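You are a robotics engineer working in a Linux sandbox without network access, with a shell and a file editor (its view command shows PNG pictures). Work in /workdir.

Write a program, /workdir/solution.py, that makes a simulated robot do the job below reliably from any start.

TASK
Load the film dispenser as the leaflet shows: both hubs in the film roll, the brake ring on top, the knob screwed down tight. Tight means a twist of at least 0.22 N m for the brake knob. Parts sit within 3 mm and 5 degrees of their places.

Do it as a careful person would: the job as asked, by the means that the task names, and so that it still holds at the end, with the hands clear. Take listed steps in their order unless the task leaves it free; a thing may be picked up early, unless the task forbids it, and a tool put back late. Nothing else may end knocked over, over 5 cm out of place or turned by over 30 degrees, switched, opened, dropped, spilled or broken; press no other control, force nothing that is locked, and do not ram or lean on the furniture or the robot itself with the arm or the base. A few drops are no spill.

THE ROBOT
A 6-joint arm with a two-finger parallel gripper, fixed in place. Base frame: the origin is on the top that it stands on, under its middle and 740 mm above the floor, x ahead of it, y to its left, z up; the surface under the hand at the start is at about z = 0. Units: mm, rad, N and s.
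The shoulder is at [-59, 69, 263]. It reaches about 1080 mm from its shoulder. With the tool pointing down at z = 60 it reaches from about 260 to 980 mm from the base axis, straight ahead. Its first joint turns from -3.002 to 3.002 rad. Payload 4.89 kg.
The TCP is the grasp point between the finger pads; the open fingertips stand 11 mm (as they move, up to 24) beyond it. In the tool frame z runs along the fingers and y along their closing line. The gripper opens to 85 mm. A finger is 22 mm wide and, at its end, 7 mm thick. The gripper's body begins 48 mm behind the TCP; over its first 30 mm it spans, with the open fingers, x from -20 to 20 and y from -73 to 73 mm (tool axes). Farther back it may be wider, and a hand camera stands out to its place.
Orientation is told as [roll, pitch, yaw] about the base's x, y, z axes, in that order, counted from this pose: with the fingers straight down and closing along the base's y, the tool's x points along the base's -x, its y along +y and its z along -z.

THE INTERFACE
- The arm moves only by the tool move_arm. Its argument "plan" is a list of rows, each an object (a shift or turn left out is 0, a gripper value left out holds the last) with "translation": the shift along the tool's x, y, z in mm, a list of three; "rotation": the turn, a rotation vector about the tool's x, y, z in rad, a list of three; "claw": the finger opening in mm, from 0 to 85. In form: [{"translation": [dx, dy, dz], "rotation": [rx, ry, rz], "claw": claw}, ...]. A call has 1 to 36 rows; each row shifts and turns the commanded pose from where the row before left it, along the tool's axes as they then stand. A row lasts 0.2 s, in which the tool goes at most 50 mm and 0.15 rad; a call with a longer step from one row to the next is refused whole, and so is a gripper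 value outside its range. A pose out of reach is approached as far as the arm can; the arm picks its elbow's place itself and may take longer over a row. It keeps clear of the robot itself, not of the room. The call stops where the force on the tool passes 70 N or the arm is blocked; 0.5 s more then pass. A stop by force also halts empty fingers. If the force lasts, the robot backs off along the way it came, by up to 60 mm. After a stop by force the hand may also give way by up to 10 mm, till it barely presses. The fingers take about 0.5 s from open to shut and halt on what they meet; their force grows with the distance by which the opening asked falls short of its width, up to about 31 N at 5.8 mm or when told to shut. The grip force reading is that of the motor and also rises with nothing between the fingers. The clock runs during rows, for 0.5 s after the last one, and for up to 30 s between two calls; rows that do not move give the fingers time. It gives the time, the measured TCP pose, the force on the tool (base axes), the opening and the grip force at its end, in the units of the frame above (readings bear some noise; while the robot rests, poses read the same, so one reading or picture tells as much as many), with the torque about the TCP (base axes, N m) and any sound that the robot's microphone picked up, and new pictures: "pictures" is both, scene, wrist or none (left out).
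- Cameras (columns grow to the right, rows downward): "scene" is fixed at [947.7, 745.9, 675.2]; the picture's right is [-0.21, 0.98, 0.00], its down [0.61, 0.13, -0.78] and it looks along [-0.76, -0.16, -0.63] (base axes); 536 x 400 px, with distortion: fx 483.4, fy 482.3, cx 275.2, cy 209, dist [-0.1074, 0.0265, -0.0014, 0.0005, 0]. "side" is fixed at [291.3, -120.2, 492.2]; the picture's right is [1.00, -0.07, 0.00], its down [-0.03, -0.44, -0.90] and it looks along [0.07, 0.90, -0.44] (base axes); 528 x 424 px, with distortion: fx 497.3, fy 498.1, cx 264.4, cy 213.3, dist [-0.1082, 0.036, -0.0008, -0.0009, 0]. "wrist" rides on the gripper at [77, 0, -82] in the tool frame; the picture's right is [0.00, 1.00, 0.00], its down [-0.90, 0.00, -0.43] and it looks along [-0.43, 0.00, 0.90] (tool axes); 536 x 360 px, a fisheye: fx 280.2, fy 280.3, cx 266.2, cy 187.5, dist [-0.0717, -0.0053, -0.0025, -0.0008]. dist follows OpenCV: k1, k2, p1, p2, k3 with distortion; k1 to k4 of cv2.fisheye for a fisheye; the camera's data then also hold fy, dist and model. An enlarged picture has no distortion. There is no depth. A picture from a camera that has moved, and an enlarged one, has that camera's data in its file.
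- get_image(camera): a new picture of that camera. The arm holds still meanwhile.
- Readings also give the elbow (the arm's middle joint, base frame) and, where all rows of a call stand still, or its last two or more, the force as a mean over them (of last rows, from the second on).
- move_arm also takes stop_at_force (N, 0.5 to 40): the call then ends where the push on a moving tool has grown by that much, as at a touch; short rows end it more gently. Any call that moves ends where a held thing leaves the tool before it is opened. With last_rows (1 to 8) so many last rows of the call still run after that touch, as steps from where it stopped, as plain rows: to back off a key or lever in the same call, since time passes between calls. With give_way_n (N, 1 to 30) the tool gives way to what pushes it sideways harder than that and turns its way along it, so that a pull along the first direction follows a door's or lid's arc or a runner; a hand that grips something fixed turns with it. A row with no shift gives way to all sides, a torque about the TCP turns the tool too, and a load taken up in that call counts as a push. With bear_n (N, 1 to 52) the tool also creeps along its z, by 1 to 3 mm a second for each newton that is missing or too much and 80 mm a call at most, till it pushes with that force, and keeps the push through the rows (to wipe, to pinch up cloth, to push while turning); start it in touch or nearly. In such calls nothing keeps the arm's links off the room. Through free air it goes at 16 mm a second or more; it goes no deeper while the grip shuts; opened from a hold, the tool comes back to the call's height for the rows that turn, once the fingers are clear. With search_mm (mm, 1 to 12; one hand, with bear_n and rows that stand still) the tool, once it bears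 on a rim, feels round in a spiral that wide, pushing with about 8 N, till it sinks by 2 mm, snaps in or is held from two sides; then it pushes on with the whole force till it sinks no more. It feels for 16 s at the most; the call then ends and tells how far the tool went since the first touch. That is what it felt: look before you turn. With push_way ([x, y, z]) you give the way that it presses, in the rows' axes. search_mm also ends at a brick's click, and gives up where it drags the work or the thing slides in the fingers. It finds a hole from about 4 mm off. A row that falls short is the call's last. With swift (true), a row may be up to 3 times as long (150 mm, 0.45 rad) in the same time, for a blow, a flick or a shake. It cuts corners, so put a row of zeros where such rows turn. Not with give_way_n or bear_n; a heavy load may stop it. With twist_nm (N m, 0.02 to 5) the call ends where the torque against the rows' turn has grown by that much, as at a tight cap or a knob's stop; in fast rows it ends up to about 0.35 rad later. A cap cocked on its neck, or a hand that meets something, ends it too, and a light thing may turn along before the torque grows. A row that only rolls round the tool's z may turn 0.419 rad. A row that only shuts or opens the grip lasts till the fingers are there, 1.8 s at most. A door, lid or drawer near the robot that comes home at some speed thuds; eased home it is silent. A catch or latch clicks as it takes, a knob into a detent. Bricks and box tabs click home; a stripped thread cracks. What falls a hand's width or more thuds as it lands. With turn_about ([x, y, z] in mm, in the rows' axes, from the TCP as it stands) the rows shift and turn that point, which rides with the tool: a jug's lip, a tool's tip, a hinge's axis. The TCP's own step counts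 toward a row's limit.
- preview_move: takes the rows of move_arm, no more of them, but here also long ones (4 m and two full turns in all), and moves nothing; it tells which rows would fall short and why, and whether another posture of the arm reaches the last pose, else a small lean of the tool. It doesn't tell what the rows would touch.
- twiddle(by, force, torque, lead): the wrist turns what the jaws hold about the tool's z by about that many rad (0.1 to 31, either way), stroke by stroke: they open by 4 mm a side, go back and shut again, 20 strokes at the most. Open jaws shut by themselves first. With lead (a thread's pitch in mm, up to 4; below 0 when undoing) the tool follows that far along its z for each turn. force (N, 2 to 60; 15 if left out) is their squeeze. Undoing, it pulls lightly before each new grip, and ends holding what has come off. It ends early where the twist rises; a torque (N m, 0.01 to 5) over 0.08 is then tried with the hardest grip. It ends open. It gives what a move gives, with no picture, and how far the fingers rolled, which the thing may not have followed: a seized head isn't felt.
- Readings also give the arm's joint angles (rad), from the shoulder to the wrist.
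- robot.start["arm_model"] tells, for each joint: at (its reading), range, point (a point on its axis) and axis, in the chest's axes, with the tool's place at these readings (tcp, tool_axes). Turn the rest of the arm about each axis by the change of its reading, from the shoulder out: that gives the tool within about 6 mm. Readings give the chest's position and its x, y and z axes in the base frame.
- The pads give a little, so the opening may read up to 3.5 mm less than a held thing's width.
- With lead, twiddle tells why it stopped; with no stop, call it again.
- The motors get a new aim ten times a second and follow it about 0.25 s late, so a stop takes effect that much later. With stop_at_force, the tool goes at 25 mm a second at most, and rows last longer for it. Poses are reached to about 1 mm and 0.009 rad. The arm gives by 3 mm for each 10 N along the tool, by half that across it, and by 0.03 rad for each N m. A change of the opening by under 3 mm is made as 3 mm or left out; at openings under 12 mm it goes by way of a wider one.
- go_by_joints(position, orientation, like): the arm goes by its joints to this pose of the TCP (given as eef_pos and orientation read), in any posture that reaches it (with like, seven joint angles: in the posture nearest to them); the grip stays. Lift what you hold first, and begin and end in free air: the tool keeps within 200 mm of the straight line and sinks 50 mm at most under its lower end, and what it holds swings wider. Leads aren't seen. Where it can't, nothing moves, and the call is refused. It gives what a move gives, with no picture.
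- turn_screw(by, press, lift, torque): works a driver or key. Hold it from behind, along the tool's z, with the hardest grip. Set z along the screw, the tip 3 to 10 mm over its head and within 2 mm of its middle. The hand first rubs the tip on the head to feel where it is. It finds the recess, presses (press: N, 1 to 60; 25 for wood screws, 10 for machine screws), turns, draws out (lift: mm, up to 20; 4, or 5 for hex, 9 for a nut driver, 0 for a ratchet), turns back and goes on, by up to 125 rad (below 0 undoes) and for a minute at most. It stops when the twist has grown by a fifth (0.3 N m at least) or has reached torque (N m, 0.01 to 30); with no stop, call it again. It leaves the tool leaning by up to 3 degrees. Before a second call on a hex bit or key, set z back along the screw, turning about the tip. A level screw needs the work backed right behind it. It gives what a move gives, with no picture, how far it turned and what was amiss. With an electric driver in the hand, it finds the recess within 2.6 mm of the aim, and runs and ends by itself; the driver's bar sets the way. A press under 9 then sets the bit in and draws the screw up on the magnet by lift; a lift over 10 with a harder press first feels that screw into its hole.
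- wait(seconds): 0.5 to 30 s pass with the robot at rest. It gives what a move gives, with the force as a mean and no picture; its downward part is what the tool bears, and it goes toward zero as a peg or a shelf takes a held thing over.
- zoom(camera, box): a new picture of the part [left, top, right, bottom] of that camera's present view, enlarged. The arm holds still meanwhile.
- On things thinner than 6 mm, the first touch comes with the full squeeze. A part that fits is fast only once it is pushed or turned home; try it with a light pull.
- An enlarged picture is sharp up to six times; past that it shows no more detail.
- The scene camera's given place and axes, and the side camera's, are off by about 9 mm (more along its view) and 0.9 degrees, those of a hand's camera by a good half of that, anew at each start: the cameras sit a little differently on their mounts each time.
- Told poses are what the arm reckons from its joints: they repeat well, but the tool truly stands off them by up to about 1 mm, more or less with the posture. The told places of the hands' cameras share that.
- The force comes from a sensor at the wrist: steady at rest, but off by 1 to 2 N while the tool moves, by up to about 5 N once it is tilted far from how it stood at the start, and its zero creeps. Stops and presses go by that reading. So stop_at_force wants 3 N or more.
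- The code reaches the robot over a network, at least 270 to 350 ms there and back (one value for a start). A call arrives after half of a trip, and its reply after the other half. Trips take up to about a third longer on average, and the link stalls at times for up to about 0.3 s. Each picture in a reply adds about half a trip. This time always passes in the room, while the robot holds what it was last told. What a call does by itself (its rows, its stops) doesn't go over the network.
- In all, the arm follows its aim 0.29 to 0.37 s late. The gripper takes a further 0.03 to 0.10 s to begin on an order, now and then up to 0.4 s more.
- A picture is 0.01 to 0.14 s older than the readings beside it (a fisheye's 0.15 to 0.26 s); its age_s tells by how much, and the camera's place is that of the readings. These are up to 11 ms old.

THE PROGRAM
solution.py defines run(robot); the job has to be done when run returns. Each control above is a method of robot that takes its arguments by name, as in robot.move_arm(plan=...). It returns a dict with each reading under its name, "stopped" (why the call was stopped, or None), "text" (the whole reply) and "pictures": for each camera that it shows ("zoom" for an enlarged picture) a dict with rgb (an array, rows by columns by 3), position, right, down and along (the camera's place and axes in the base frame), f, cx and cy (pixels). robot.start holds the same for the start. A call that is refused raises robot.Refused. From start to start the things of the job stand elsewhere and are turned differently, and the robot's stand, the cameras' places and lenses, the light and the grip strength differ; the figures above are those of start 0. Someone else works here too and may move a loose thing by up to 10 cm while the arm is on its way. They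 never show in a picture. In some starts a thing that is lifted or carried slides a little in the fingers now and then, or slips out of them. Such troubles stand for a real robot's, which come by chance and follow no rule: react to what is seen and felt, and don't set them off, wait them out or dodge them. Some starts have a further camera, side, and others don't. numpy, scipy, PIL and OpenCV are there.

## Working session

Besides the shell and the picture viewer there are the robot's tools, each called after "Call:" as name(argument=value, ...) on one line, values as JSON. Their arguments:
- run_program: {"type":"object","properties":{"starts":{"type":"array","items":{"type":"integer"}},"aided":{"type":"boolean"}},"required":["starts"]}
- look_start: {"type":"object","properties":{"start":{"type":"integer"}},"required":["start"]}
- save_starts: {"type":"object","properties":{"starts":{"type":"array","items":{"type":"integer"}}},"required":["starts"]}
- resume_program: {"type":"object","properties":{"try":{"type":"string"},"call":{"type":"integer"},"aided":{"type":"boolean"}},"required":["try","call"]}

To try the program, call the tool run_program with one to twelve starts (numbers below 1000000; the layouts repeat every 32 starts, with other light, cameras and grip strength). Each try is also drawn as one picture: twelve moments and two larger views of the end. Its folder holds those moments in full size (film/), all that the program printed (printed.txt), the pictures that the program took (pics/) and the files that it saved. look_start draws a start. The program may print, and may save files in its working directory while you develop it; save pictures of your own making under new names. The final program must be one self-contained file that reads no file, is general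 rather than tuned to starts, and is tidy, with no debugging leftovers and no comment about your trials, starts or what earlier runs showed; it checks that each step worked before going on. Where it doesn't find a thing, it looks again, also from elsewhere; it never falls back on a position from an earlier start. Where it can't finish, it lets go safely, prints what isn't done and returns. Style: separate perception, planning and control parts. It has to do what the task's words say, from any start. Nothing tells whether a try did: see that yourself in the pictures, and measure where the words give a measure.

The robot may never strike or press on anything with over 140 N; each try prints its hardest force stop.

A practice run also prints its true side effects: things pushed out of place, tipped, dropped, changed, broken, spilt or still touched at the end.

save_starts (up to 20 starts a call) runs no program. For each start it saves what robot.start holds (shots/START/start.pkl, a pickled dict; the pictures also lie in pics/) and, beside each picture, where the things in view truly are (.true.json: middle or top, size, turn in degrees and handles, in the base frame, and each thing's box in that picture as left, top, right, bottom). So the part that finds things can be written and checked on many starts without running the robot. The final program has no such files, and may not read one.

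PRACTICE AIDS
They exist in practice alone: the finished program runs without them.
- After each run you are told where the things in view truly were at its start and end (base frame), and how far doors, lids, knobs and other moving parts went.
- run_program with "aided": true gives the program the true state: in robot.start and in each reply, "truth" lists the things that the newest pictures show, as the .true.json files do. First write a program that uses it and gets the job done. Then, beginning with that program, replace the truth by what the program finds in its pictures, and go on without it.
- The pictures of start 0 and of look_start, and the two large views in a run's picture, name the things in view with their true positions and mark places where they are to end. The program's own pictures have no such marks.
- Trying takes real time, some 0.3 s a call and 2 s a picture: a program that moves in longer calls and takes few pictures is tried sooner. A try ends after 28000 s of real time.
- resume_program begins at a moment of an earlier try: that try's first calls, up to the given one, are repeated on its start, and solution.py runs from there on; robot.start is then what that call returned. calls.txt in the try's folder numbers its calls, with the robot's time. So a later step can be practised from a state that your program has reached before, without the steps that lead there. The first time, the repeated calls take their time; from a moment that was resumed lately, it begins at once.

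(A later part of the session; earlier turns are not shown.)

View /workdir/dev/a.png

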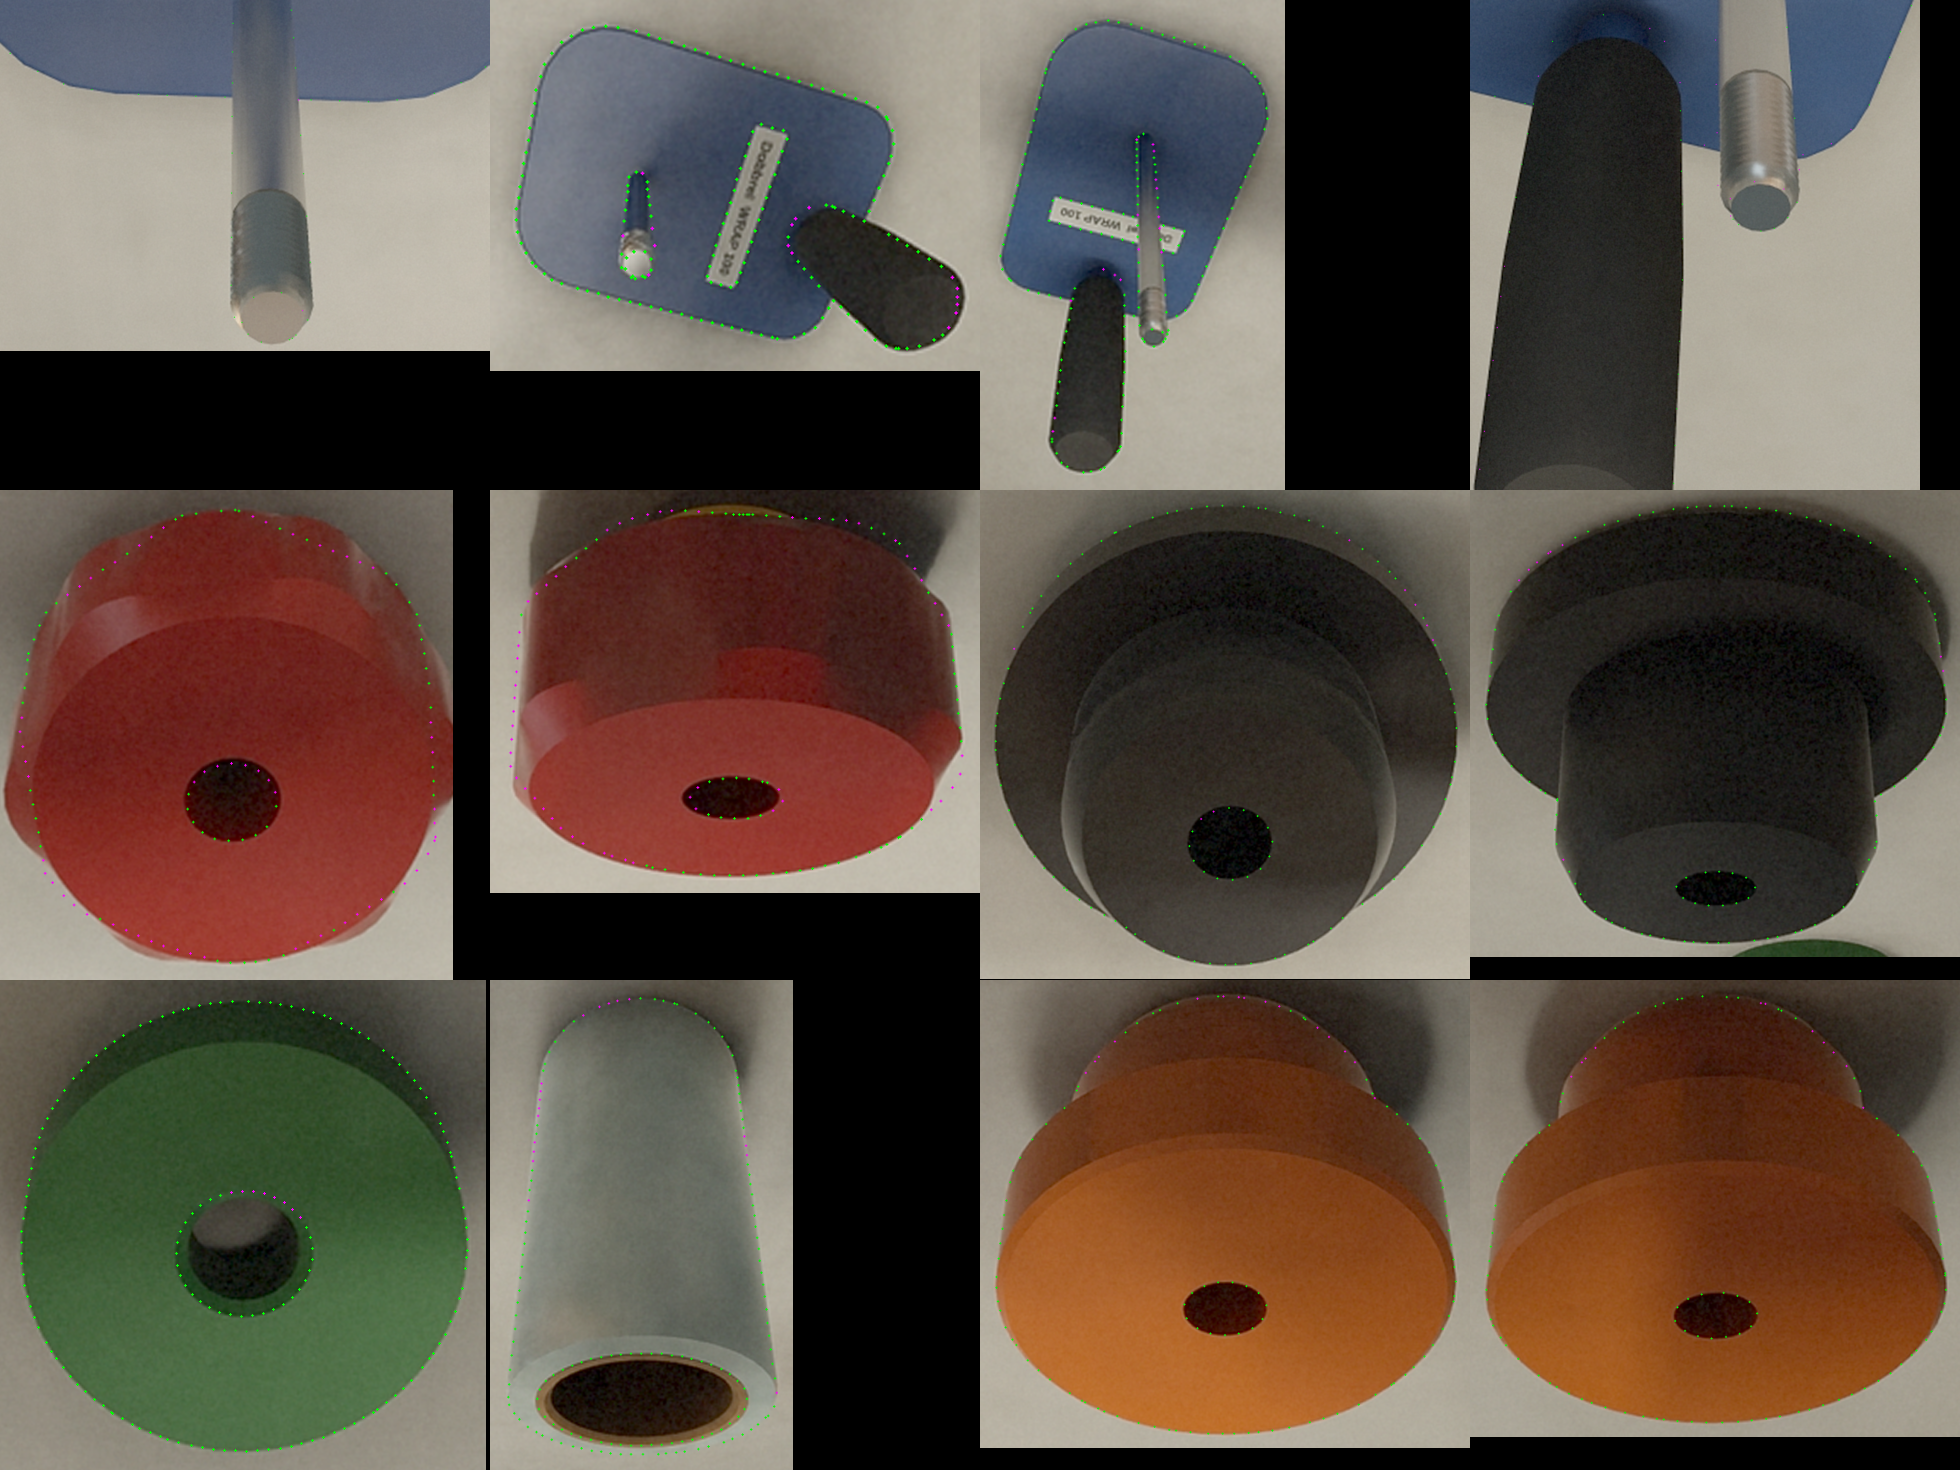

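```bash
cd /workdir && ls -la . dev dev/src runs && cat dev/build.sh && cat dev/src/01_head.py
```

```text
.:
total 36
drwxr-xr-x  7 agent agent 4096 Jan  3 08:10 .
drwxr-xr-x 22 root  root  4096 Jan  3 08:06 ..
drwxr-xr-x  3 agent agent 4096 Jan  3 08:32 dev
drwxr-xr-x  2 agent agent 4096 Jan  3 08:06 pics
drwxr-xr-x  7 agent agent 4096 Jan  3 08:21 runs
drwxr-xr-x 42 agent agent 4096 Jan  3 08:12 shots
-rw-r--r--  1 agent agent 6008 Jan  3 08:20 solution.py
drwxr-xr-x  3 agent agent 4096 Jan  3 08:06 start0

dev:
total 15728
drwxr-xr-x 3 agent agent    4096 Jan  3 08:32 .
drwxr-xr-x 7 agent agent    4096 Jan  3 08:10 ..
-rw-r--r-- 1 agent agent 2993446 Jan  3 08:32 a.png
-rw-r--r-- 1 agent agent 1679329 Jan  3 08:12 b.png
-rw-r--r-- 1 agent agent     176 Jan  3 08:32 build.sh
-rw-r--r-- 1 agent agent     326 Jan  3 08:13 common.py
-rw-r--r-- 1 agent agent     995 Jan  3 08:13 e1.py
-rw-r--r-- 1 agent agent    2613 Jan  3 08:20 e2.py
-rw-r--r-- 1 agent agent    1016 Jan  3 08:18 e3.py
-rw-r--r-- 1 agent agent    3395 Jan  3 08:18 lib0.py
-rw-r--r-- 1 agent agent     196 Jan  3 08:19 m4.pkl
-rw-r--r-- 1 agent agent 3984262 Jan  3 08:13 m_scene.png
-rw-r--r-- 1 agent agent 3768509 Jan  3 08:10 m_side.png
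-rw-r--r-- 1 agent agent 3607336 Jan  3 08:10 m_wrist.png
-rw-r--r-- 1 agent agent    2055 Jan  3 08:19 measure.py
-rw-r--r-- 1 agent agent     772 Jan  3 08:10 mont.py
-rw-r--r-- 1 agent agent    1564 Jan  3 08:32 shape.py
drwxr-xr-x 2 agent agent    4096 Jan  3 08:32 src
-rw-r--r-- 1 agent agent    1091 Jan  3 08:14 v1.py
-rw-r--r-- 1 agent agent     504 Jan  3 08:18 v2.py
-rw-r--r-- 1 agent agent    1579 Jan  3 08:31 v3.py

dev/src:
total 36
drwxr-xr-x 2 agent agent 4096 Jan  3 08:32 .
drwxr-xr-x 3 agent agent 4096 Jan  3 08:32 ..
-rw-r--r-- 1 agent agent 6046 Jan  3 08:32 01_head.py
-rw-r--r-- 1 agent agent 4413 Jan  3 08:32 02_models.py
-rw-r--r-- 1 agent agent 9373 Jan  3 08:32 03_fit.py

runs:
total 28
drwxr-xr-x 7 agent agent 4096 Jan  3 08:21 .
drwxr-xr-x 7 agent agent 4096 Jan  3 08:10 ..
drwxr-xr-x 4 agent agent 4096 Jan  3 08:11 002_start13
drwxr-xr-x 4 agent agent 4096 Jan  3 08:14 004_start10
drwxr-xr-x 4 agent agent 4096 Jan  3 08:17 005_start15
drwxr-xr-x 4 agent agent 4096 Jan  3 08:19 006_start4
drwxr-xr-x 4 agent agent 4096 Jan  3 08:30 007_start27
cat /workdir/dev/src/*.py > /workdir/dev/sol.py
cp /workdir/dev/sol.py /workdir/solution.py
if [ "$1" != final ]; then cat /workdir/dev/debug.py $1 >> /workdir/solution.py; fi
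"""Load the film dispenser: black hub, film roll, orange hub, brake ring, brake knob.

Sections: geometry, models of the things and the hand, perception, planning, control, the job.
Units are mm, rad, N and N m. A pose is a 4 x 4 matrix in the robot's base frame.
"""
from dataclasses import dataclass, field
from functools import lru_cache
from itertools import product

import cv2
import numpy as np
from scipy import ndimage
from scipy.optimize import least_squares
from scipy.spatial import ConvexHull
from scipy.spatial.transform import Rotation

# ======================================================================================
# Geometry
# ======================================================================================

UP = np.array([0.0, 0.0, 1.0])


def frame(axes=None, origin=(0, 0, 0)):
    """Pose(s) from axes and origin(s); leading dimensions broadcast."""
    axes = np.eye(3) if axes is None else np.asarray(axes)
    origin = np.asarray(origin, float)
    pose = np.zeros(np.broadcast_shapes(axes.shape[:-2], origin.shape[:-1]) + (4, 4))
    pose[..., :3, :3], pose[..., :3, 3], pose[..., 3, 3] = axes, origin, 1.0
    return pose


def turn(axis, angle):
    """Rotation matrices about the coordinate axis 'x', 'y' or 'z'."""
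    angle = np.asarray(angle, float)
    return Rotation.from_euler(axis, angle.reshape(-1, 1)).as_matrix().reshape(angle.shape + (3, 3))


def rotation_vector(axes):
    return Rotation.from_matrix(axes).as_rotvec()


def apply(pose, points):
    """Points (n x 3) carried by one pose, or by each of several."""
    return np.asarray(points, float) @ np.swapaxes(pose[..., :3, :3], -1, -2) + pose[..., None, :3, 3]


def point_of(pose, point):
    return pose[..., :3, :3] @ np.asarray(point, float) + pose[..., :3, 3]


def shifted(pose, shift):
    return frame(pose[..., :3, :3], pose[..., :3, 3] + shift)


def nudged(pose, change):
    """The pose shifted by change[:3] and turned on the spot by change[3:], in base axes."""
    return frame(Rotation.from_rotvec(change[3:]).as_matrix() @ pose[:3, :3], pose[:3, 3] + change[:3])


def length(vectors):
    return np.linalg.norm(vectors, axis=-1)


def unit(vectors):
    return vectors / (length(vectors)[..., None] + 1e-12)


def wrapped(angle):
    return (angle + np.pi) % (2 * np.pi) - np.pi


def bearing(vector):
    return np.arctan2(vector[..., 1], vector[..., 0])


def heading(angle):
    """Level unit vector(s) with that bearing."""
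    return np.stack([np.cos(angle), np.sin(angle), np.zeros_like(angle)], axis=-1)


def tilt_of(pose):
    return float(np.arccos(np.clip(pose[2, 2], -1, 1)))


def tool_axes(yaw, lean):
    """The hand with a level closing line. A positive lean brings its camera to the top."""
    return turn("z", yaw) @ np.diag([-1.0, 1.0, -1.0]) @ turn("y", lean)


def yaw_of(tool):
    return float(bearing(tool[:3, 1]) - np.pi / 2)


class Convex:
    """A convex solid, as the cameras see it."""

    def __init__(self, points):
        hull = ConvexHull(points)
        self.points = hull.points
        self.facets = hull.equations
        self.planes = np.unique(hull.equations.round(5), axis=0)
        facet, corner = np.nonzero(hull.neighbors > np.arange(len(hull.neighbors))[:, None])
        self.edge_facets = np.column_stack([facet, hull.neighbors[facet, corner]])
        self.edges = hull.points[hull.simplices[facet[:, None], (corner[:, None] + [1, 2]) % 3]]

    def rim(self, eye):
        """The edges that bound the solid as seen from the eye."""
        facing = (self.facets[:, :3] @ eye + self.facets[:, 3] > 0)[self.edge_facets]
        return self.edges[facing[:, 0] != facing[:, 1]]

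    def crosses(self, eye, points, beyond=0.0):
        """Whether the sight line to each point, and so far beyond it, passes through the solid."""
        slope = unit(points - eye) @ self.planes[:, :3].T + 1e-12
        meet = -(self.planes[:, :3] @ eye + self.planes[:, 3] + 0.05) / slope
        enter = np.where(slope < 0, meet, 0.0).max(axis=1)
        leave = np.where(slope > 0, meet, np.inf).min(axis=1)
        return np.minimum(leave, length(points - eye) + beyond) > enter


@dataclass
class Block:
    """A box whose upright edges may be rounded, up to a cylinder; used for clearances."""
    low: tuple
    high: tuple
    rounding: float = 0.0

    def distance(self, points):
        low, high = np.array(self.low, float), np.array(self.high, float)
        out = np.abs(points - (low + high) / 2) - (high - low) / 2
        x, y, z = out[..., 0] + self.rounding, out[..., 1] + self.rounding, out[..., 2]
        side = np.hypot(np.maximum(x, 0), np.maximum(y, 0)) + np.minimum(np.maximum(x, y), 0) - self.rounding
        return np.hypot(np.maximum(side, 0), np.maximum(z, 0)) + np.minimum(np.maximum(side, z), 0)

    def corners(self):
        return np.array(list(product(*zip(self.low, self.high))), float)

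    def skin(self, spacing):
        """Points spread over the surface."""
        ticks = [np.linspace(a, b, int(np.ceil((b - a) / spacing)) + 1) for a, b in zip(self.low, self.high)]
        points = np.array(list(product(*ticks)))
        points = points[((points == self.low) | (points == self.high)).any(axis=1)]
        core = np.clip(points[:, :2], np.add(self.low[:2], self.rounding), np.subtract(self.high[:2], self.rounding))
        points[:, :2] = core + self.rounding * unit(points[:, :2] - core)
        return points


def cylinder(radius, bottom, top, x=0.0, y=0.0):
    return Block((x - radius, y - radius, bottom), (x + radius, y + radius, top), radius)


def circle(radius, z, count=48):
    return radius * heading(np.arange(count) * 2 * np.pi / count) + z * UP


def lathe(*profile, y=0.0):
    """A convex solid of revolution from (radius, height) pairs."""
    return Convex(np.vstack([circle(radius, z) for radius, z in profile]) + [0, y, 0])


def loop(points):
    """The edges of the closed line through the points."""
    points = np.asarray(points, float)
    return np.stack([points, np.roll(points, -1, axis=0)], axis=1)
```

```bash
cd /workdir && cat dev/src/02_models.py && cat dev/src/03_fit.py
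```

```text
# ======================================================================================
# Models: each thing's frame has its origin under its axis, the right way up
# ======================================================================================

SPINDLE_TOP = 161.0
PLATE_TOP = 14.0
THREAD_PITCH = 1.25
TIGHT_TWIST = 0.22


@dataclass(eq=False)
class Thing:
    name: str
    colour: str
    solids: list                 # what bounds it in a picture
    lines: list                  # crisp edges on its faces
    blocks: list                 # what the hand keeps clear of
    rests: tuple = (0.0,)        # tilts at which it can lie
    period: float = 0.0          # the turn about its axis after which it looks the same; 0 if round
    seat: float = 0.0            # height of its foot in the loaded dispenser
    waist: tuple = ()            # (radius, bottom, top) of the band that it is held by for loading
    girth: tuple = ()            # the same for its widest band, used to turn it over
    rights_from: float = 0.0     # a tilt from which it settles upright by itself
    reversible: bool = False     # both ends are alike
    points: np.ndarray = field(init=False)
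    middle: np.ndarray = field(init=False)
    size: float = field(init=False)

    def __post_init__(self):
        self.points = np.vstack([solid.points for solid in self.solids])
        self.middle = (self.points.min(axis=0) + self.points.max(axis=0)) / 2
        self.size = float(length(self.points - self.middle).max())

    def resting(self, axes, spot, floor=0.0):
        """Its pose when it lies with these axes on the floor, its middle over the spot."""
        x, y = spot[:2] - (axes @ self.middle)[:2]
        return frame(axes, (x, y, floor - (self.points @ axes[2]).min()))


def plate_outline(z, inset=0.0):
    corners = [(35, 85, 20), (-35, 85, 20), (-25, -20, 30), (25, -20, 30)]
    return np.vstack([(radius - inset) * heading(np.pi / 2 * (i + np.linspace(0, 1, 6))) + (x, y, z)
                      for i, (x, y, radius) in enumerate(corners)])


def knob_lobes(z):
    return 21.0 * heading((np.arange(6)[:, None] * np.pi / 3 + [-0.13, 0.0, 0.13]).ravel()) + z * UP


DISPENSER = Thing(
    "film dispenser", "blue",
    solids=[Convex(np.vstack([plate_outline(2), plate_outline(13), plate_outline(PLATE_TOP, 1)])),
            lathe((4, PLATE_TOP), (4, 158.5), (3, SPINDLE_TOP)),
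            lathe((10.5, 28), (13, 33), (14, 81), (13, 129), (10.5, 134), y=80)],
    lines=[loop(circle(3, SPINDLE_TOP)), loop([(-35.5, 42.5, 14.2), (35.5, 42.5, 14.2), (35.5, 57.5, 14.2), (-35.5, 57.5, 14.2)])],
    blocks=[Block((-55, -50, 0), (55, 105, PLATE_TOP), 20), cylinder(4, 0, SPINDLE_TOP), cylinder(14, 0, 134, y=80)],
    period=2 * np.pi)
BLACK_HUB = Thing(
    "black hub", "black",
    solids=[lathe((28, 0), (28, 10)), lathe((18.7, 10), (18.7, 26), (15.7, 32))],
    lines=[loop(circle(4.5, 32)), loop(circle(6.5, 0))],
    blocks=[cylinder(28, 0, 10), cylinder(18.7, 10, 32)],
    rests=(0.0, 2.09, np.pi), seat=14, waist=(18.7, 10, 26), girth=(28, 0, 10), rights_from=0.6)
ROLL = Thing(
    "film roll", "film",
    solids=[lathe((28, 0), (28, 100))],
    lines=[loop(circle(22, 100)), loop(circle(22, 0))],
    blocks=[cylinder(28, 0, 100)],
    rests=(0.0, np.pi / 2), seat=24, waist=(28, 72, 100), girth=(28, 30, 70), reversible=True)
ORANGE_HUB = Thing(
    "orange hub", "orange",
    solids=[lathe((15.7, 0), (18.7, 6), (18.7, 22)), lathe((25, 22), (25, 33), (24, 34))],
    lines=[loop(circle(4.5, 34)), loop(circle(6.5, 0))],
    blocks=[cylinder(18.7, 0, 22), cylinder(25, 22, 34)],
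    rests=(0.0, 1.2, np.pi), seat=102, waist=(25, 22, 33), girth=(25, 22, 33))
RING = Thing(
    "brake ring", "green",
    solids=[lathe((18, 0), (18, 10))],
    lines=[loop(circle(5.5, 10)), loop(circle(5.5, 0))],
    blocks=[cylinder(18, 0, 10)],
    rests=(0.0, np.pi / 2), seat=136, waist=(18, 0, 10), girth=(18, 0, 10), rights_from=0.6, reversible=True)
KNOB = Thing(
    "brake knob", "red",
    solids=[lathe((10, 0), (10, 7)), Convex(np.vstack([knob_lobes(7), knob_lobes(22), circle(18, 25)]))],
    lines=[loop(circle(4.3, 25)), loop(circle(10, 0))],
    blocks=[cylinder(10, 0, 7), cylinder(21, 7, 25)],
    rests=(0.0, 0.57, np.pi / 2, np.pi), period=np.pi / 3, seat=146, waist=(21, 3, 22), girth=(21, 7, 22))

PARTS = (BLACK_HUB, ROLL, ORANGE_HUB, RING, KNOB)     # in the leaflet's order

# ======================================================================================
# Perception
# ======================================================================================

class View:
    """A picture with its lens, the camera's pose, and the (solid, pose) pairs that may block the sight."""

    def __init__(self, picture, mount_error=None):
        self.rgb = picture["rgb"]
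        self.shape = np.array(self.rgb.shape[1::-1])
        self.lens = np.array([[picture["f"], 0, picture["cx"]],
                              [0, picture.get("fy", picture["f"]), picture["cy"]], [0, 0, 1.0]])
        self.distortion = np.array(picture.get("dist", np.zeros(5)), float)
        self.fisheye = picture.get("model") == "fisheye"
        axes = np.column_stack([picture["right"], picture["down"], picture["along"]])
        self.told = frame(Rotation.from_matrix(axes).as_matrix(), picture["position"])
        self.pose = self.told if mount_error is None else self.told @ mount_error
        self.blockers = []
        self._gradients = {}

    @property
    def eye(self):
        return self.pose[:3, 3]

    def project(self, points):
        """Pixels of the points; those far outside the lens's field land far outside the picture."""
        local = apply(np.linalg.inv(self.pose), np.reshape(points, (-1, 3)))
        ahead = unit(local)[:, 2] > (0.7 if self.distortion.any() and not self.fisheye else 0.25)
        flat = local[:, :2] / np.where(ahead, local[:, 2], np.inf)[:, None]
        if self.fisheye:
            pixels = cv2.fisheye.distortPoints(flat[None], self.lens, self.distortion)[0]
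        else:
            k1, k2, p1, p2, k3 = self.distortion
            square = (flat ** 2).sum(axis=1, keepdims=True)
            stretch = 1 + square * (k1 + square * (k2 + square * k3)) + 2 * flat @ [[p2], [p1]]
            pixels = (flat * stretch + square * [p2, p1]) * self.lens.diagonal()[:2] + self.lens[:2, 2]
        return np.where(ahead[:, None], pixels, -1e4)

    def rays(self, pixels):
        undistort = cv2.fisheye.undistortPoints if self.fisheye else cv2.undistortPoints
        flat = undistort(np.array(pixels, float).reshape(-1, 1, 2), self.lens, self.distortion)[:, 0]
        return unit(np.column_stack([flat, np.ones(len(flat))])) @ self.pose[:3, :3].T

    def at_height(self, pixels, z):
        """Where the pixels' sight lines come down to that height."""
        rays = self.rays(pixels)
        return self.eye + rays * (z - self.eye[2]) / np.minimum(rays[:, 2:], -1e-3)

    def holds(self, pixels, border=0):
        return ((pixels >= border) & (pixels <= self.shape - 1 - border)).all(axis=-1)

    def scale(self, point):
        """Pixels to a millimetre at that point."""
        return self.lens[0, 0] / length(point - self.eye)

    def blocked(self, points):
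        hidden = np.zeros(len(points), bool)
        for solid, pose in self.blockers:
            back = np.linalg.inv(pose)
            hidden |= solid.crosses(point_of(back, self.eye), apply(back, points))
        return hidden

    def gradients(self, shrink=1):
        """Colour gradients (along columns, along rows) in units of the picture's grain."""
        if shrink not in self._gradients:
            image = np.log(self.rgb.astype(np.float32) + 25)
            image = cv2.resize(image, None, fx=1 / shrink, fy=1 / shrink, interpolation=cv2.INTER_AREA)
            image = cv2.GaussianBlur(image, (0, 0), 1.0 if shrink == 1 else 0.5)
            image = 2 * image - image.mean(axis=2, keepdims=True)      # hue counts more than shade
            across, down = cv2.Scharr(image, -1, 1, 0) / 32, cv2.Scharr(image, -1, 0, 1) / 32
            grain = float(np.median(length(across))) + 0.001
            self._gradients[shrink] = across / grain, down / grain
        return self._gradients[shrink]


def sample(image, pixels):
    """The image at an (m x n x 2) array of pixels; zero outside."""
    return cv2.remap(image, pixels.astype(np.float32), None, cv2.INTER_LINEAR)


def outline(thing, pose, view, count):
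    """Visible points of the thing's outline and lines: in its frame, as pixels, and their normals."""
    eye = point_of(np.linalg.inv(pose), view.eye)
    rims = np.vstack([solid.rim(eye) for solid in thing.solids])
    edges = np.vstack([rims] + thing.lines)
    span = length(unit(edges[:, 1] - eye) - unit(edges[:, 0] - eye))
    along = np.interp((np.arange(count) + 0.5) * span.sum() / count, np.r_[0, np.cumsum(span)], np.arange(len(span) + 1))
    index = along.astype(int)
    way = edges[index, 1] - edges[index, 0]
    points = edges[index, 0] + way * (along - index)[:, None]
    # A part's rim does not stand out against the part itself.
    beyond = np.where((index < len(rims)) & (thing is not DISPENSER), np.inf, 0.0)
    hidden = np.any([solid.crosses(eye, points, beyond) for solid in thing.solids], axis=0)
    placed = apply(pose, points)
    pixels = view.project(placed)
    tangents = unit(view.project(apply(pose, points + 0.1 * unit(way))) - pixels)
    seen = ~hidden & ~view.blocked(placed) & view.holds(pixels, 3)
    return points[seen], pixels[seen], tangents[seen, ::-1] * [1, -1]


def edge_offsets(view, pixels, normals, reach):
    """For each outline pixel: the way along its normal to the likeliest edge, and whether there is one."""
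    steps = np.arange(-np.ceil(reach) - 1, np.ceil(reach) + 2)
    tangents = normals[:, ::-1] * [1, -1]
    spots = pixels[:, None] + steps[:, None] * normals[:, None]
    across, down = (np.mean([sample(gradient, spots + side * tangents[:, None]) for side in (-3, 0, 3)], axis=0)
                    for gradient in view.gradients())
    strength, askew = (length(across * way[:, None, :1] + down * way[:, None, 1:]) for way in (normals, tangents))
    before, here, after = strength[:, :-2], strength[:, 1:-1], strength[:, 2:]
    peaks = (here >= before) & (here > after) & (here > 1.8) & (here > 2.5 * askew[:, 1:-1])
    merit = peaks * np.sqrt(here) * np.exp(-(steps[1:-1] / reach) ** 2)
    best = np.arange(len(pixels)), merit.argmax(axis=1)
    bend = np.minimum(before[best] - 2 * here[best] + after[best], -1e-6)
    return steps[1:-1][best[1]] + np.clip(0.5 * (before[best] - after[best]) / bend, -1, 1), peaks[best]


def support(thing, pose, view):
    """The share of the thing's visible outline that has an edge right on it."""
    points, pixels, normals = outline(thing, pose, view, 400)
    if len(points) < 50:
        return 0.0
    offsets, found = edge_offsets(view, pixels, normals, 3.0)
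    return float(np.mean(found & (np.abs(offsets) < 1.5)))


def refine(thing, guess, view, slack, reaches=(4.0, 2.5, 1.5, 1.0, 0.6, 0.6)):
    """Draw the outline onto the picture's edges. slack: how far each of the six freedoms may be off."""
    change = np.zeros(6)
    slack = np.asarray(slack, float)
    probes = np.diag([0.01] * 3 + [1e-4] * 3)
    for reach in reaches:
        pose = nudged(guess, change)
        points, pixels, normals = outline(thing, pose, view, 500)
        if len(points) < 30:
            break
        reach = float(np.clip(reach * view.scale(point_of(pose, thing.middle)), 2.5, 40))
        offsets, found = edge_offsets(view, pixels, normals, reach)
        slopes = np.column_stack([((view.project(apply(nudged(guess, change + probe), points)) - pixels)
                                   * normals).sum(axis=1) / probe.sum() for probe in probes])
        step = np.zeros(6)
        for width in reach * np.array([0.6, 0.4, 0.25, 0.2]):
            weights = 0.3 * found / (1 + ((offsets - slopes @ step) / width) ** 2) ** 2
            step = np.linalg.solve(slopes.T @ (weights[:, None] * slopes) + np.diag(slack ** -2),
                                   slopes.T @ (weights * offsets) - change / slack ** 2)
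        change = change + step
    return nudged(guess, change)


class OutlineSearch:
    """Slides outlines over a coarse copy of a picture to where edges run the same way."""
    SHRINK, WAYS = 3, 12

    def __init__(self, view, reach):
        self.view = view
        self.reach = int(np.clip(reach / self.SHRINK, 2, 70))
        across, down = view.gradients(self.SHRINK)
        self.maps = []
        for x, y, _ in heading(np.arange(self.WAYS) * np.pi / self.WAYS):
            strength = np.maximum(length(across * x + down * y) - 1.5 * length(down * x - across * y), 0)
            near = cv2.dilate((strength / (strength + 6)).astype(np.float32), np.ones((3, 3)))
            self.maps.append(np.pad(cv2.GaussianBlur(near, (0, 0), 1.0), (self.reach, self.reach + 1)))

    def slide(self, thing, pose):
        """(merit, pose) after the best level shift."""
        _, pixels, normals = outline(thing, pose, self.view, 160)
        if len(pixels) < 20:
            return 0.0, pose
        ways = np.round(bearing(normals) / np.pi * self.WAYS).astype(int) % self.WAYS
        side = 2 * self.reach + 1
        merit = sum(self.maps[way][row:row + side, column:column + side]
                    for way, (column, row) in zip(ways, (pixels / self.SHRINK).astype(int))) / (len(pixels) + 10)
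        shift = (np.array(np.unravel_index(merit.argmax(), merit.shape))[::-1] - self.reach) * self.SHRINK
        middle = point_of(pose, thing.middle)
        return float(merit.max()), shifted(pose, self.view.at_height(self.view.project(middle) + shift, middle[2])[0] - middle)
```

```bash
cd /workdir && cat dev/common.py dev/mont.py dev/lib0.py dev/e2.py dev/shape.py dev/v2.py
```

```text
import pickle,json,numpy as np
def load(s):
    d=pickle.load(open(f'/workdir/shots/{s}/start.pkl','rb'))
    T={}
    for c in ['scene','wrist','side']:
        try: t=json.load(open(f'/workdir/shots/{s}/pics/000_{c}.true.json'))
        except Exception: continue
        for o in t['things']: T[o['name']]=o
    return d,T
import pickle,sys,cv2,numpy as np
def mont(ims,cols,w,h):
    rows=(len(ims)+cols-1)//cols
    M=np.zeros((rows*h,cols*w,3),np.uint8)
    for i,im in enumerate(ims):
        s=min(w/im.shape[1],h/im.shape[0]); im=cv2.resize(im,None,fx=s,fy=s,interpolation=cv2.INTER_AREA if s<1 else cv2.INTER_CUBIC)[:h,:w]
        M[i//cols*h:i//cols*h+im.shape[0],i%cols*w:i%cols*w+im.shape[1]]=im
    return M
if __name__=='__main__':
    cam=sys.argv[1]; ims=[]
    for s in map(int,sys.argv[2:]):
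        d=pickle.load(open(f'shots/{s}/start.pkl','rb'))
        if cam not in d['pictures']: continue
        im=d['pictures'][cam]['rgb'][:,:,::-1].copy()
        cv2.putText(im,str(s),(5,25),0,0.9,(0,255,255),2); ims.append(im)
    cv2.imwrite(f'dev/m_{cam}.png',mont(ims,4,500,375))
import numpy as np, pickle, cv2
from scipy.spatial.transform import Rotation as Rot
np.set_printoptions(precision=2,suppress=True,linewidth=200)
R0=np.diag([-1.,1,-1])
def rz(a): return Rot.from_rotvec([0,0,a]).as_matrix()
def ry(a): return Rot.from_rotvec([0,a,0]).as_matrix()
def att(yaw,tilt=0): return rz(yaw)@R0@ry(tilt)
def project(c,P):
    P=np.atleast_2d(P)-c['position']; x=P@c['right'];y=P@c['down'];z=P@c['along']
    if c.get('model')=='fisheye':
        r=np.hypot(x,y)+1e-9; t=np.arctan2(r,z); k=c['dist']; d=t*(1+k[0]*t**2+k[1]*t**4+k[2]*t**6+k[3]*t**8); a=x/r*d;b=y/r*d
    else:
        a=x/z;b=y/z
        if 'dist' in c:
            k=c['dist'];r2=a*a+b*b;s=1+k[0]*r2+k[1]*r2*r2+k[4]*r2**3
            a,b=a*s+2*k[2]*a*b+k[3]*(r2+2*a*a),b*s+k[2]*(r2+2*b*b)+2*k[3]*a*b
    return np.c_[c['cx']+c['f']*a,c['cy']+c.get('fy',c['f'])*b]
class Arm:
    def __init__(s,robot):
        s.r=robot; s.cams=dict(robot.start['pictures']); s.log=[]; s.take(robot.start)
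        w=s.cams['wrist']; s.mount={k:s.R.T@(w[k]-(s.p if k=='position' else 0)) for k in('position','right','down','along')}
    def take(s,r):
        s.last=r; s.p=np.array(r['eef_pos']); s.R=Rot.from_euler('xyz',r['orientation']).as_matrix()@R0
        s.cams.update(r.get('pictures') or {})
        return r
    def rows(s,p,R,step=45,turn=.14):
        rv=Rot.from_matrix(s.R.T@R).as_rotvec(); d=np.array(p)-s.p
        n=max(1,int(np.ceil(np.linalg.norm(d)/step)),int(np.ceil(np.linalg.norm(rv)/turn)))
        return [dict(translation=((s.R@Rot.from_rotvec(rv*i/n).as_matrix()).T@d/n).tolist(),rotation=(rv/n).tolist()) for i in range(n)]
    def go(s,p=None,R=None,claw=None,step=45,pictures='none',**k):
        p=s.p if p is None else np.array(p,float); R=s.R if R is None else R
        rows=s.rows(p,R,step)
        if claw is not None: rows[0]['claw']=claw
        r=s.take(s.r.move_arm(plan=rows,pictures=pictures,**k))
        s.show('go',p,R); return r
    def claw(s,w):
        r=s.take(s.r.move_arm(plan=[dict(claw=w)],pictures='none')); s.show('claw'); return r
    def show(s,n,p=None,R=None):
        r=s.last
        print(n,'t',r['time_s'],s.p,'' if p is None else f'err {s.p-p} {Rot.from_matrix(s.R@R.T).as_rotvec()*1000}','F',r['force'],'T',r['wrist_torque'],'w',r['grip_width'],r['gripper_force'],(r['stopped'] or '')[:60],[l for l in r['text'].split('\n') if l.split(':')[0] not in('stopped',"joints allow a turn about the tool's z of",'time_s','eef_pos','orientation','force','wrist_torque','grip_width','gripper_force','joint angles','elbow','chest position','chest axes')])
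    def snap(s,name,cam):
        r=s.r.get_image(camera=cam); c=r['pictures'][cam]; s.cams[cam]=c
        s.log.append((name,c,s.p.copy(),s.R.copy(),r.get('truth'))); return r
    def zoom(s,name,cam,P=None,rad=None,box=None):
        if box is None:
            c=s.cams[cam]
            if cam=='wrist': c={**c,**{k:s.R@v+(s.p if k=='position' else 0) for k,v in s.mount.items()}}
            u=project(c,P)[0]; h=rad*c['f']/np.linalg.norm(np.array(P)-c['position'])
            H,W=c['rgb'].shape[:2]
            box=[int(max(0,u[0]-h)),int(max(0,u[1]-h)),int(min(W,u[0]+h)),int(min(H,u[1]+h))]
        r=s.r.zoom(camera=cam,box=box); c=r['pictures']['zoom']; c['box']=box
        s.log.append((name,c,s.p.copy(),s.R.copy(),r.get('truth'))); return r
    def save(s): pickle.dump(s.log,open('log.pkl','wb'))
def run(robot):
    a=Arm(robot)
    try: job(a,robot)
    finally: a.save()
def truth(a,cam='side'):
    r=a.snap('scene',cam); T={t['name']:t for t in r['truth']}
    return T
def job(a,robot):
    T={t['name']:t for t in robot.start['truth']}
    D=T['film dispenser']; S=np.array(D['centre'])+rz(np.radians(D['yaw']))@[0,-27.5,0]; S[2]=0
    Z=np.array([0,0,1.])
    Y=np.radians(D['yaw'])+np.pi/2
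    for n,gh,gd,tilt,yaw,seat,w,H in [('black hub',22,16,-0.42,0,14,37,32),('stretch film roll',82,3,0,0,24,56,100),('orange hub',28,14,0,0,102,50,34),('brake ring',5,19.5,0,0,136,36,10),('brake knob',15,12,0,0,146,42,25)]:
        print('=====',n)
        T.update(truth(a)); P=np.array(T[n]['centre']);P[2]=0
        R=att(yaw,tilt); off=-R[:,2]*gd+gh*Z
        a.go(P+260*Z,R,claw=85)
        a.go(P+off+50*Z,R,claw=min(85,w+24)); r=a.zoom(n,'wrist',P+H*.7*Z,50)
        T.update({t['name']:t for t in r['truth']}); P=np.array(T[n]['centre']);P[2]=0
        a.go(P+off+50*Z,R)
        a.go(P+off,R,stop_at_force=8)
        a.claw(0)
        a.zoom(n+' gripped','wrist',P+H*.7*Z,50)
        a.go(P+off+175*Z,R)
        yw=Y+np.pi if tilt else Y
        if not tilt and np.cos(yw)<0: yw+=np.pi
        R=att(yw,tilt); off=-R[:,2]*gd+gh*Z
        back=rz(yw)@[40,0,0]
        a.go(S+off+175*Z+back,R)
        a.zoom('film dispenser','wrist',S+100*Z,90)
        r=a.zoom(n+' held','wrist',S+back+(175+H*.7)*Z,50); T.update({t['name']:t for t in r['truth']}); print(T[n],'expected',a.p-off)
        if a.last['grip_width']<5: return
        a.go(S+off+166*Z,R)
        a.go(S+off+166*Z,R)
        r=a.go(S+off+max(seat-3,145)*Z,R,stop_at_force=4,step=2)
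        print('bottom at',(a.p-off)[2])
        if n!='brake knob':
            for z in np.r_[np.arange(115,seat+5,-30),seat-4]:
                r=a.go(S+off+z*Z,R,stop_at_force=8,step=4)
            print('bottom at',(a.p-off)[2]); print(truth(a).get(n))
            a.zoom('side','scene',S+100*Z,110)
            a.claw(w+16)
            a.go(a.p+(220-a.p[2])*Z,R,stop_at_force=8)
            print(truth(a,'wrist').get(n))
        else:
            a.zoom('side','side',S+150*Z,50)
            for i in range(4):
                a.go(R=a.R@rz(.7),step=2)
            a.zoom('side','side',S+150*Z,50)
            for i in range(6):
                r=a.take(robot.twiddle(by=12,force=15,torque=0.3,lead=1.25)); a.show('tw'); print({k:(v['centre'],v['yaw'],v['tilt']) for k,v in truth(a).items()})
                a.zoom('side','side',S+150*Z,50)
                if r['stopped']: break
            a.go(a.p+80*Z)
            a.zoom('end','wrist',S+140*Z,50)
import sys,pickle; sys.path.insert(0,'dev')
exec(''.join(open(f'dev/src/{f}').read() for f in['01_head.py','02_models.py','03_fit.py']))
from mont import mont
from common import load
np.set_printoptions(precision=2,suppress=True,linewidth=200)
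K={'black hub':BLACK_HUB,'stretch film roll':ROLL,'orange hub':ORANGE_HUB,'brake ring':RING,'brake knob':KNOB,'film dispenser':DISPENSER,'tip':DISPENSER}
L=pickle.load(open('runs/006_start4/log.pkl','rb')); m=pickle.load(open('dev/m4.pkl','rb')); M=nudged(np.eye(4),m)
T=load(4)[1]; T['tip']=T['film dispenser']
ims=[]
import time
for i,(n,c,p,R,_) in enumerate(L):
    if n not in K: continue
    k=K[n]; v=View(c,M); g=k.resting(turn('z',np.radians(T[n]['yaw'])),np.array(T[n]['centre'])); g[2,3]=0
    t=time.time(); s=OutlineSearch(v,40); me,g2=s.slide(k,g); t1=time.time()
    P=refine(k,g if n=='tip' else g2,v,[10,10,5,.002,.002,.2 if k.period else .001])
    print(i,n,'%.2f %.2f'%(me,support(k,P,v)),P[:3,3]-g[:3,3],rotation_vector(P[:3,:3]@g[:3,:3].T)*57.3,'%.2f %.2f'%(t1-t,time.time()-t1))
    im=cv2.resize((255*(c['rgb']/255.)**.6).astype(np.uint8)[:,:,::-1],None,fx=2,fy=2,interpolation=cv2.INTER_CUBIC)
    pts,px,nr=outline(k,P,v,200); o,f=edge_offsets(v,px,nr,3)
    for q,ok in zip(px,f&(abs(o)<1.5)): cv2.circle(im,tuple(np.round(q*2+.5).astype(int)),1,(0,255,0) if ok else (255,0,255),-1)
    lo=np.maximum(px.min(0)*2-20,0).astype(int); hi=(px.max(0)*2+20).astype(int)
    if i in(1,2,4,5,6,8,11,12,15,20,23,24): ims.append(im[lo[1]:hi[1],lo[0]:hi[0]])
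cv2.imwrite('dev/a.png',mont(ims,4,490,490))
import sys; sys.path.insert(0,'dev')
from lib0 import *
from mont import mont
L=pickle.load(open(sys.argv[1]+'/log.pkl','rb'))
ims=[]
for i,(n,c,p,R,t) in enumerate(L):
    if n=='scene': continue
    if len(sys.argv)>2 and str(i) not in sys.argv[2:]: continue
    im=c['rgb'][:,:,::-1].copy(); cv2.putText(im,f'{i} {n}',(5,25),0,.9,(0,255,255),2); ims.append(im)
k=7 if len(ims)>24 else 6 if len(ims)>12 else 4 if len(ims)>6 else 3
cv2.imwrite('dev/a.png',mont(ims,k,min(536,1960//k),min(536,1960//k)))
```

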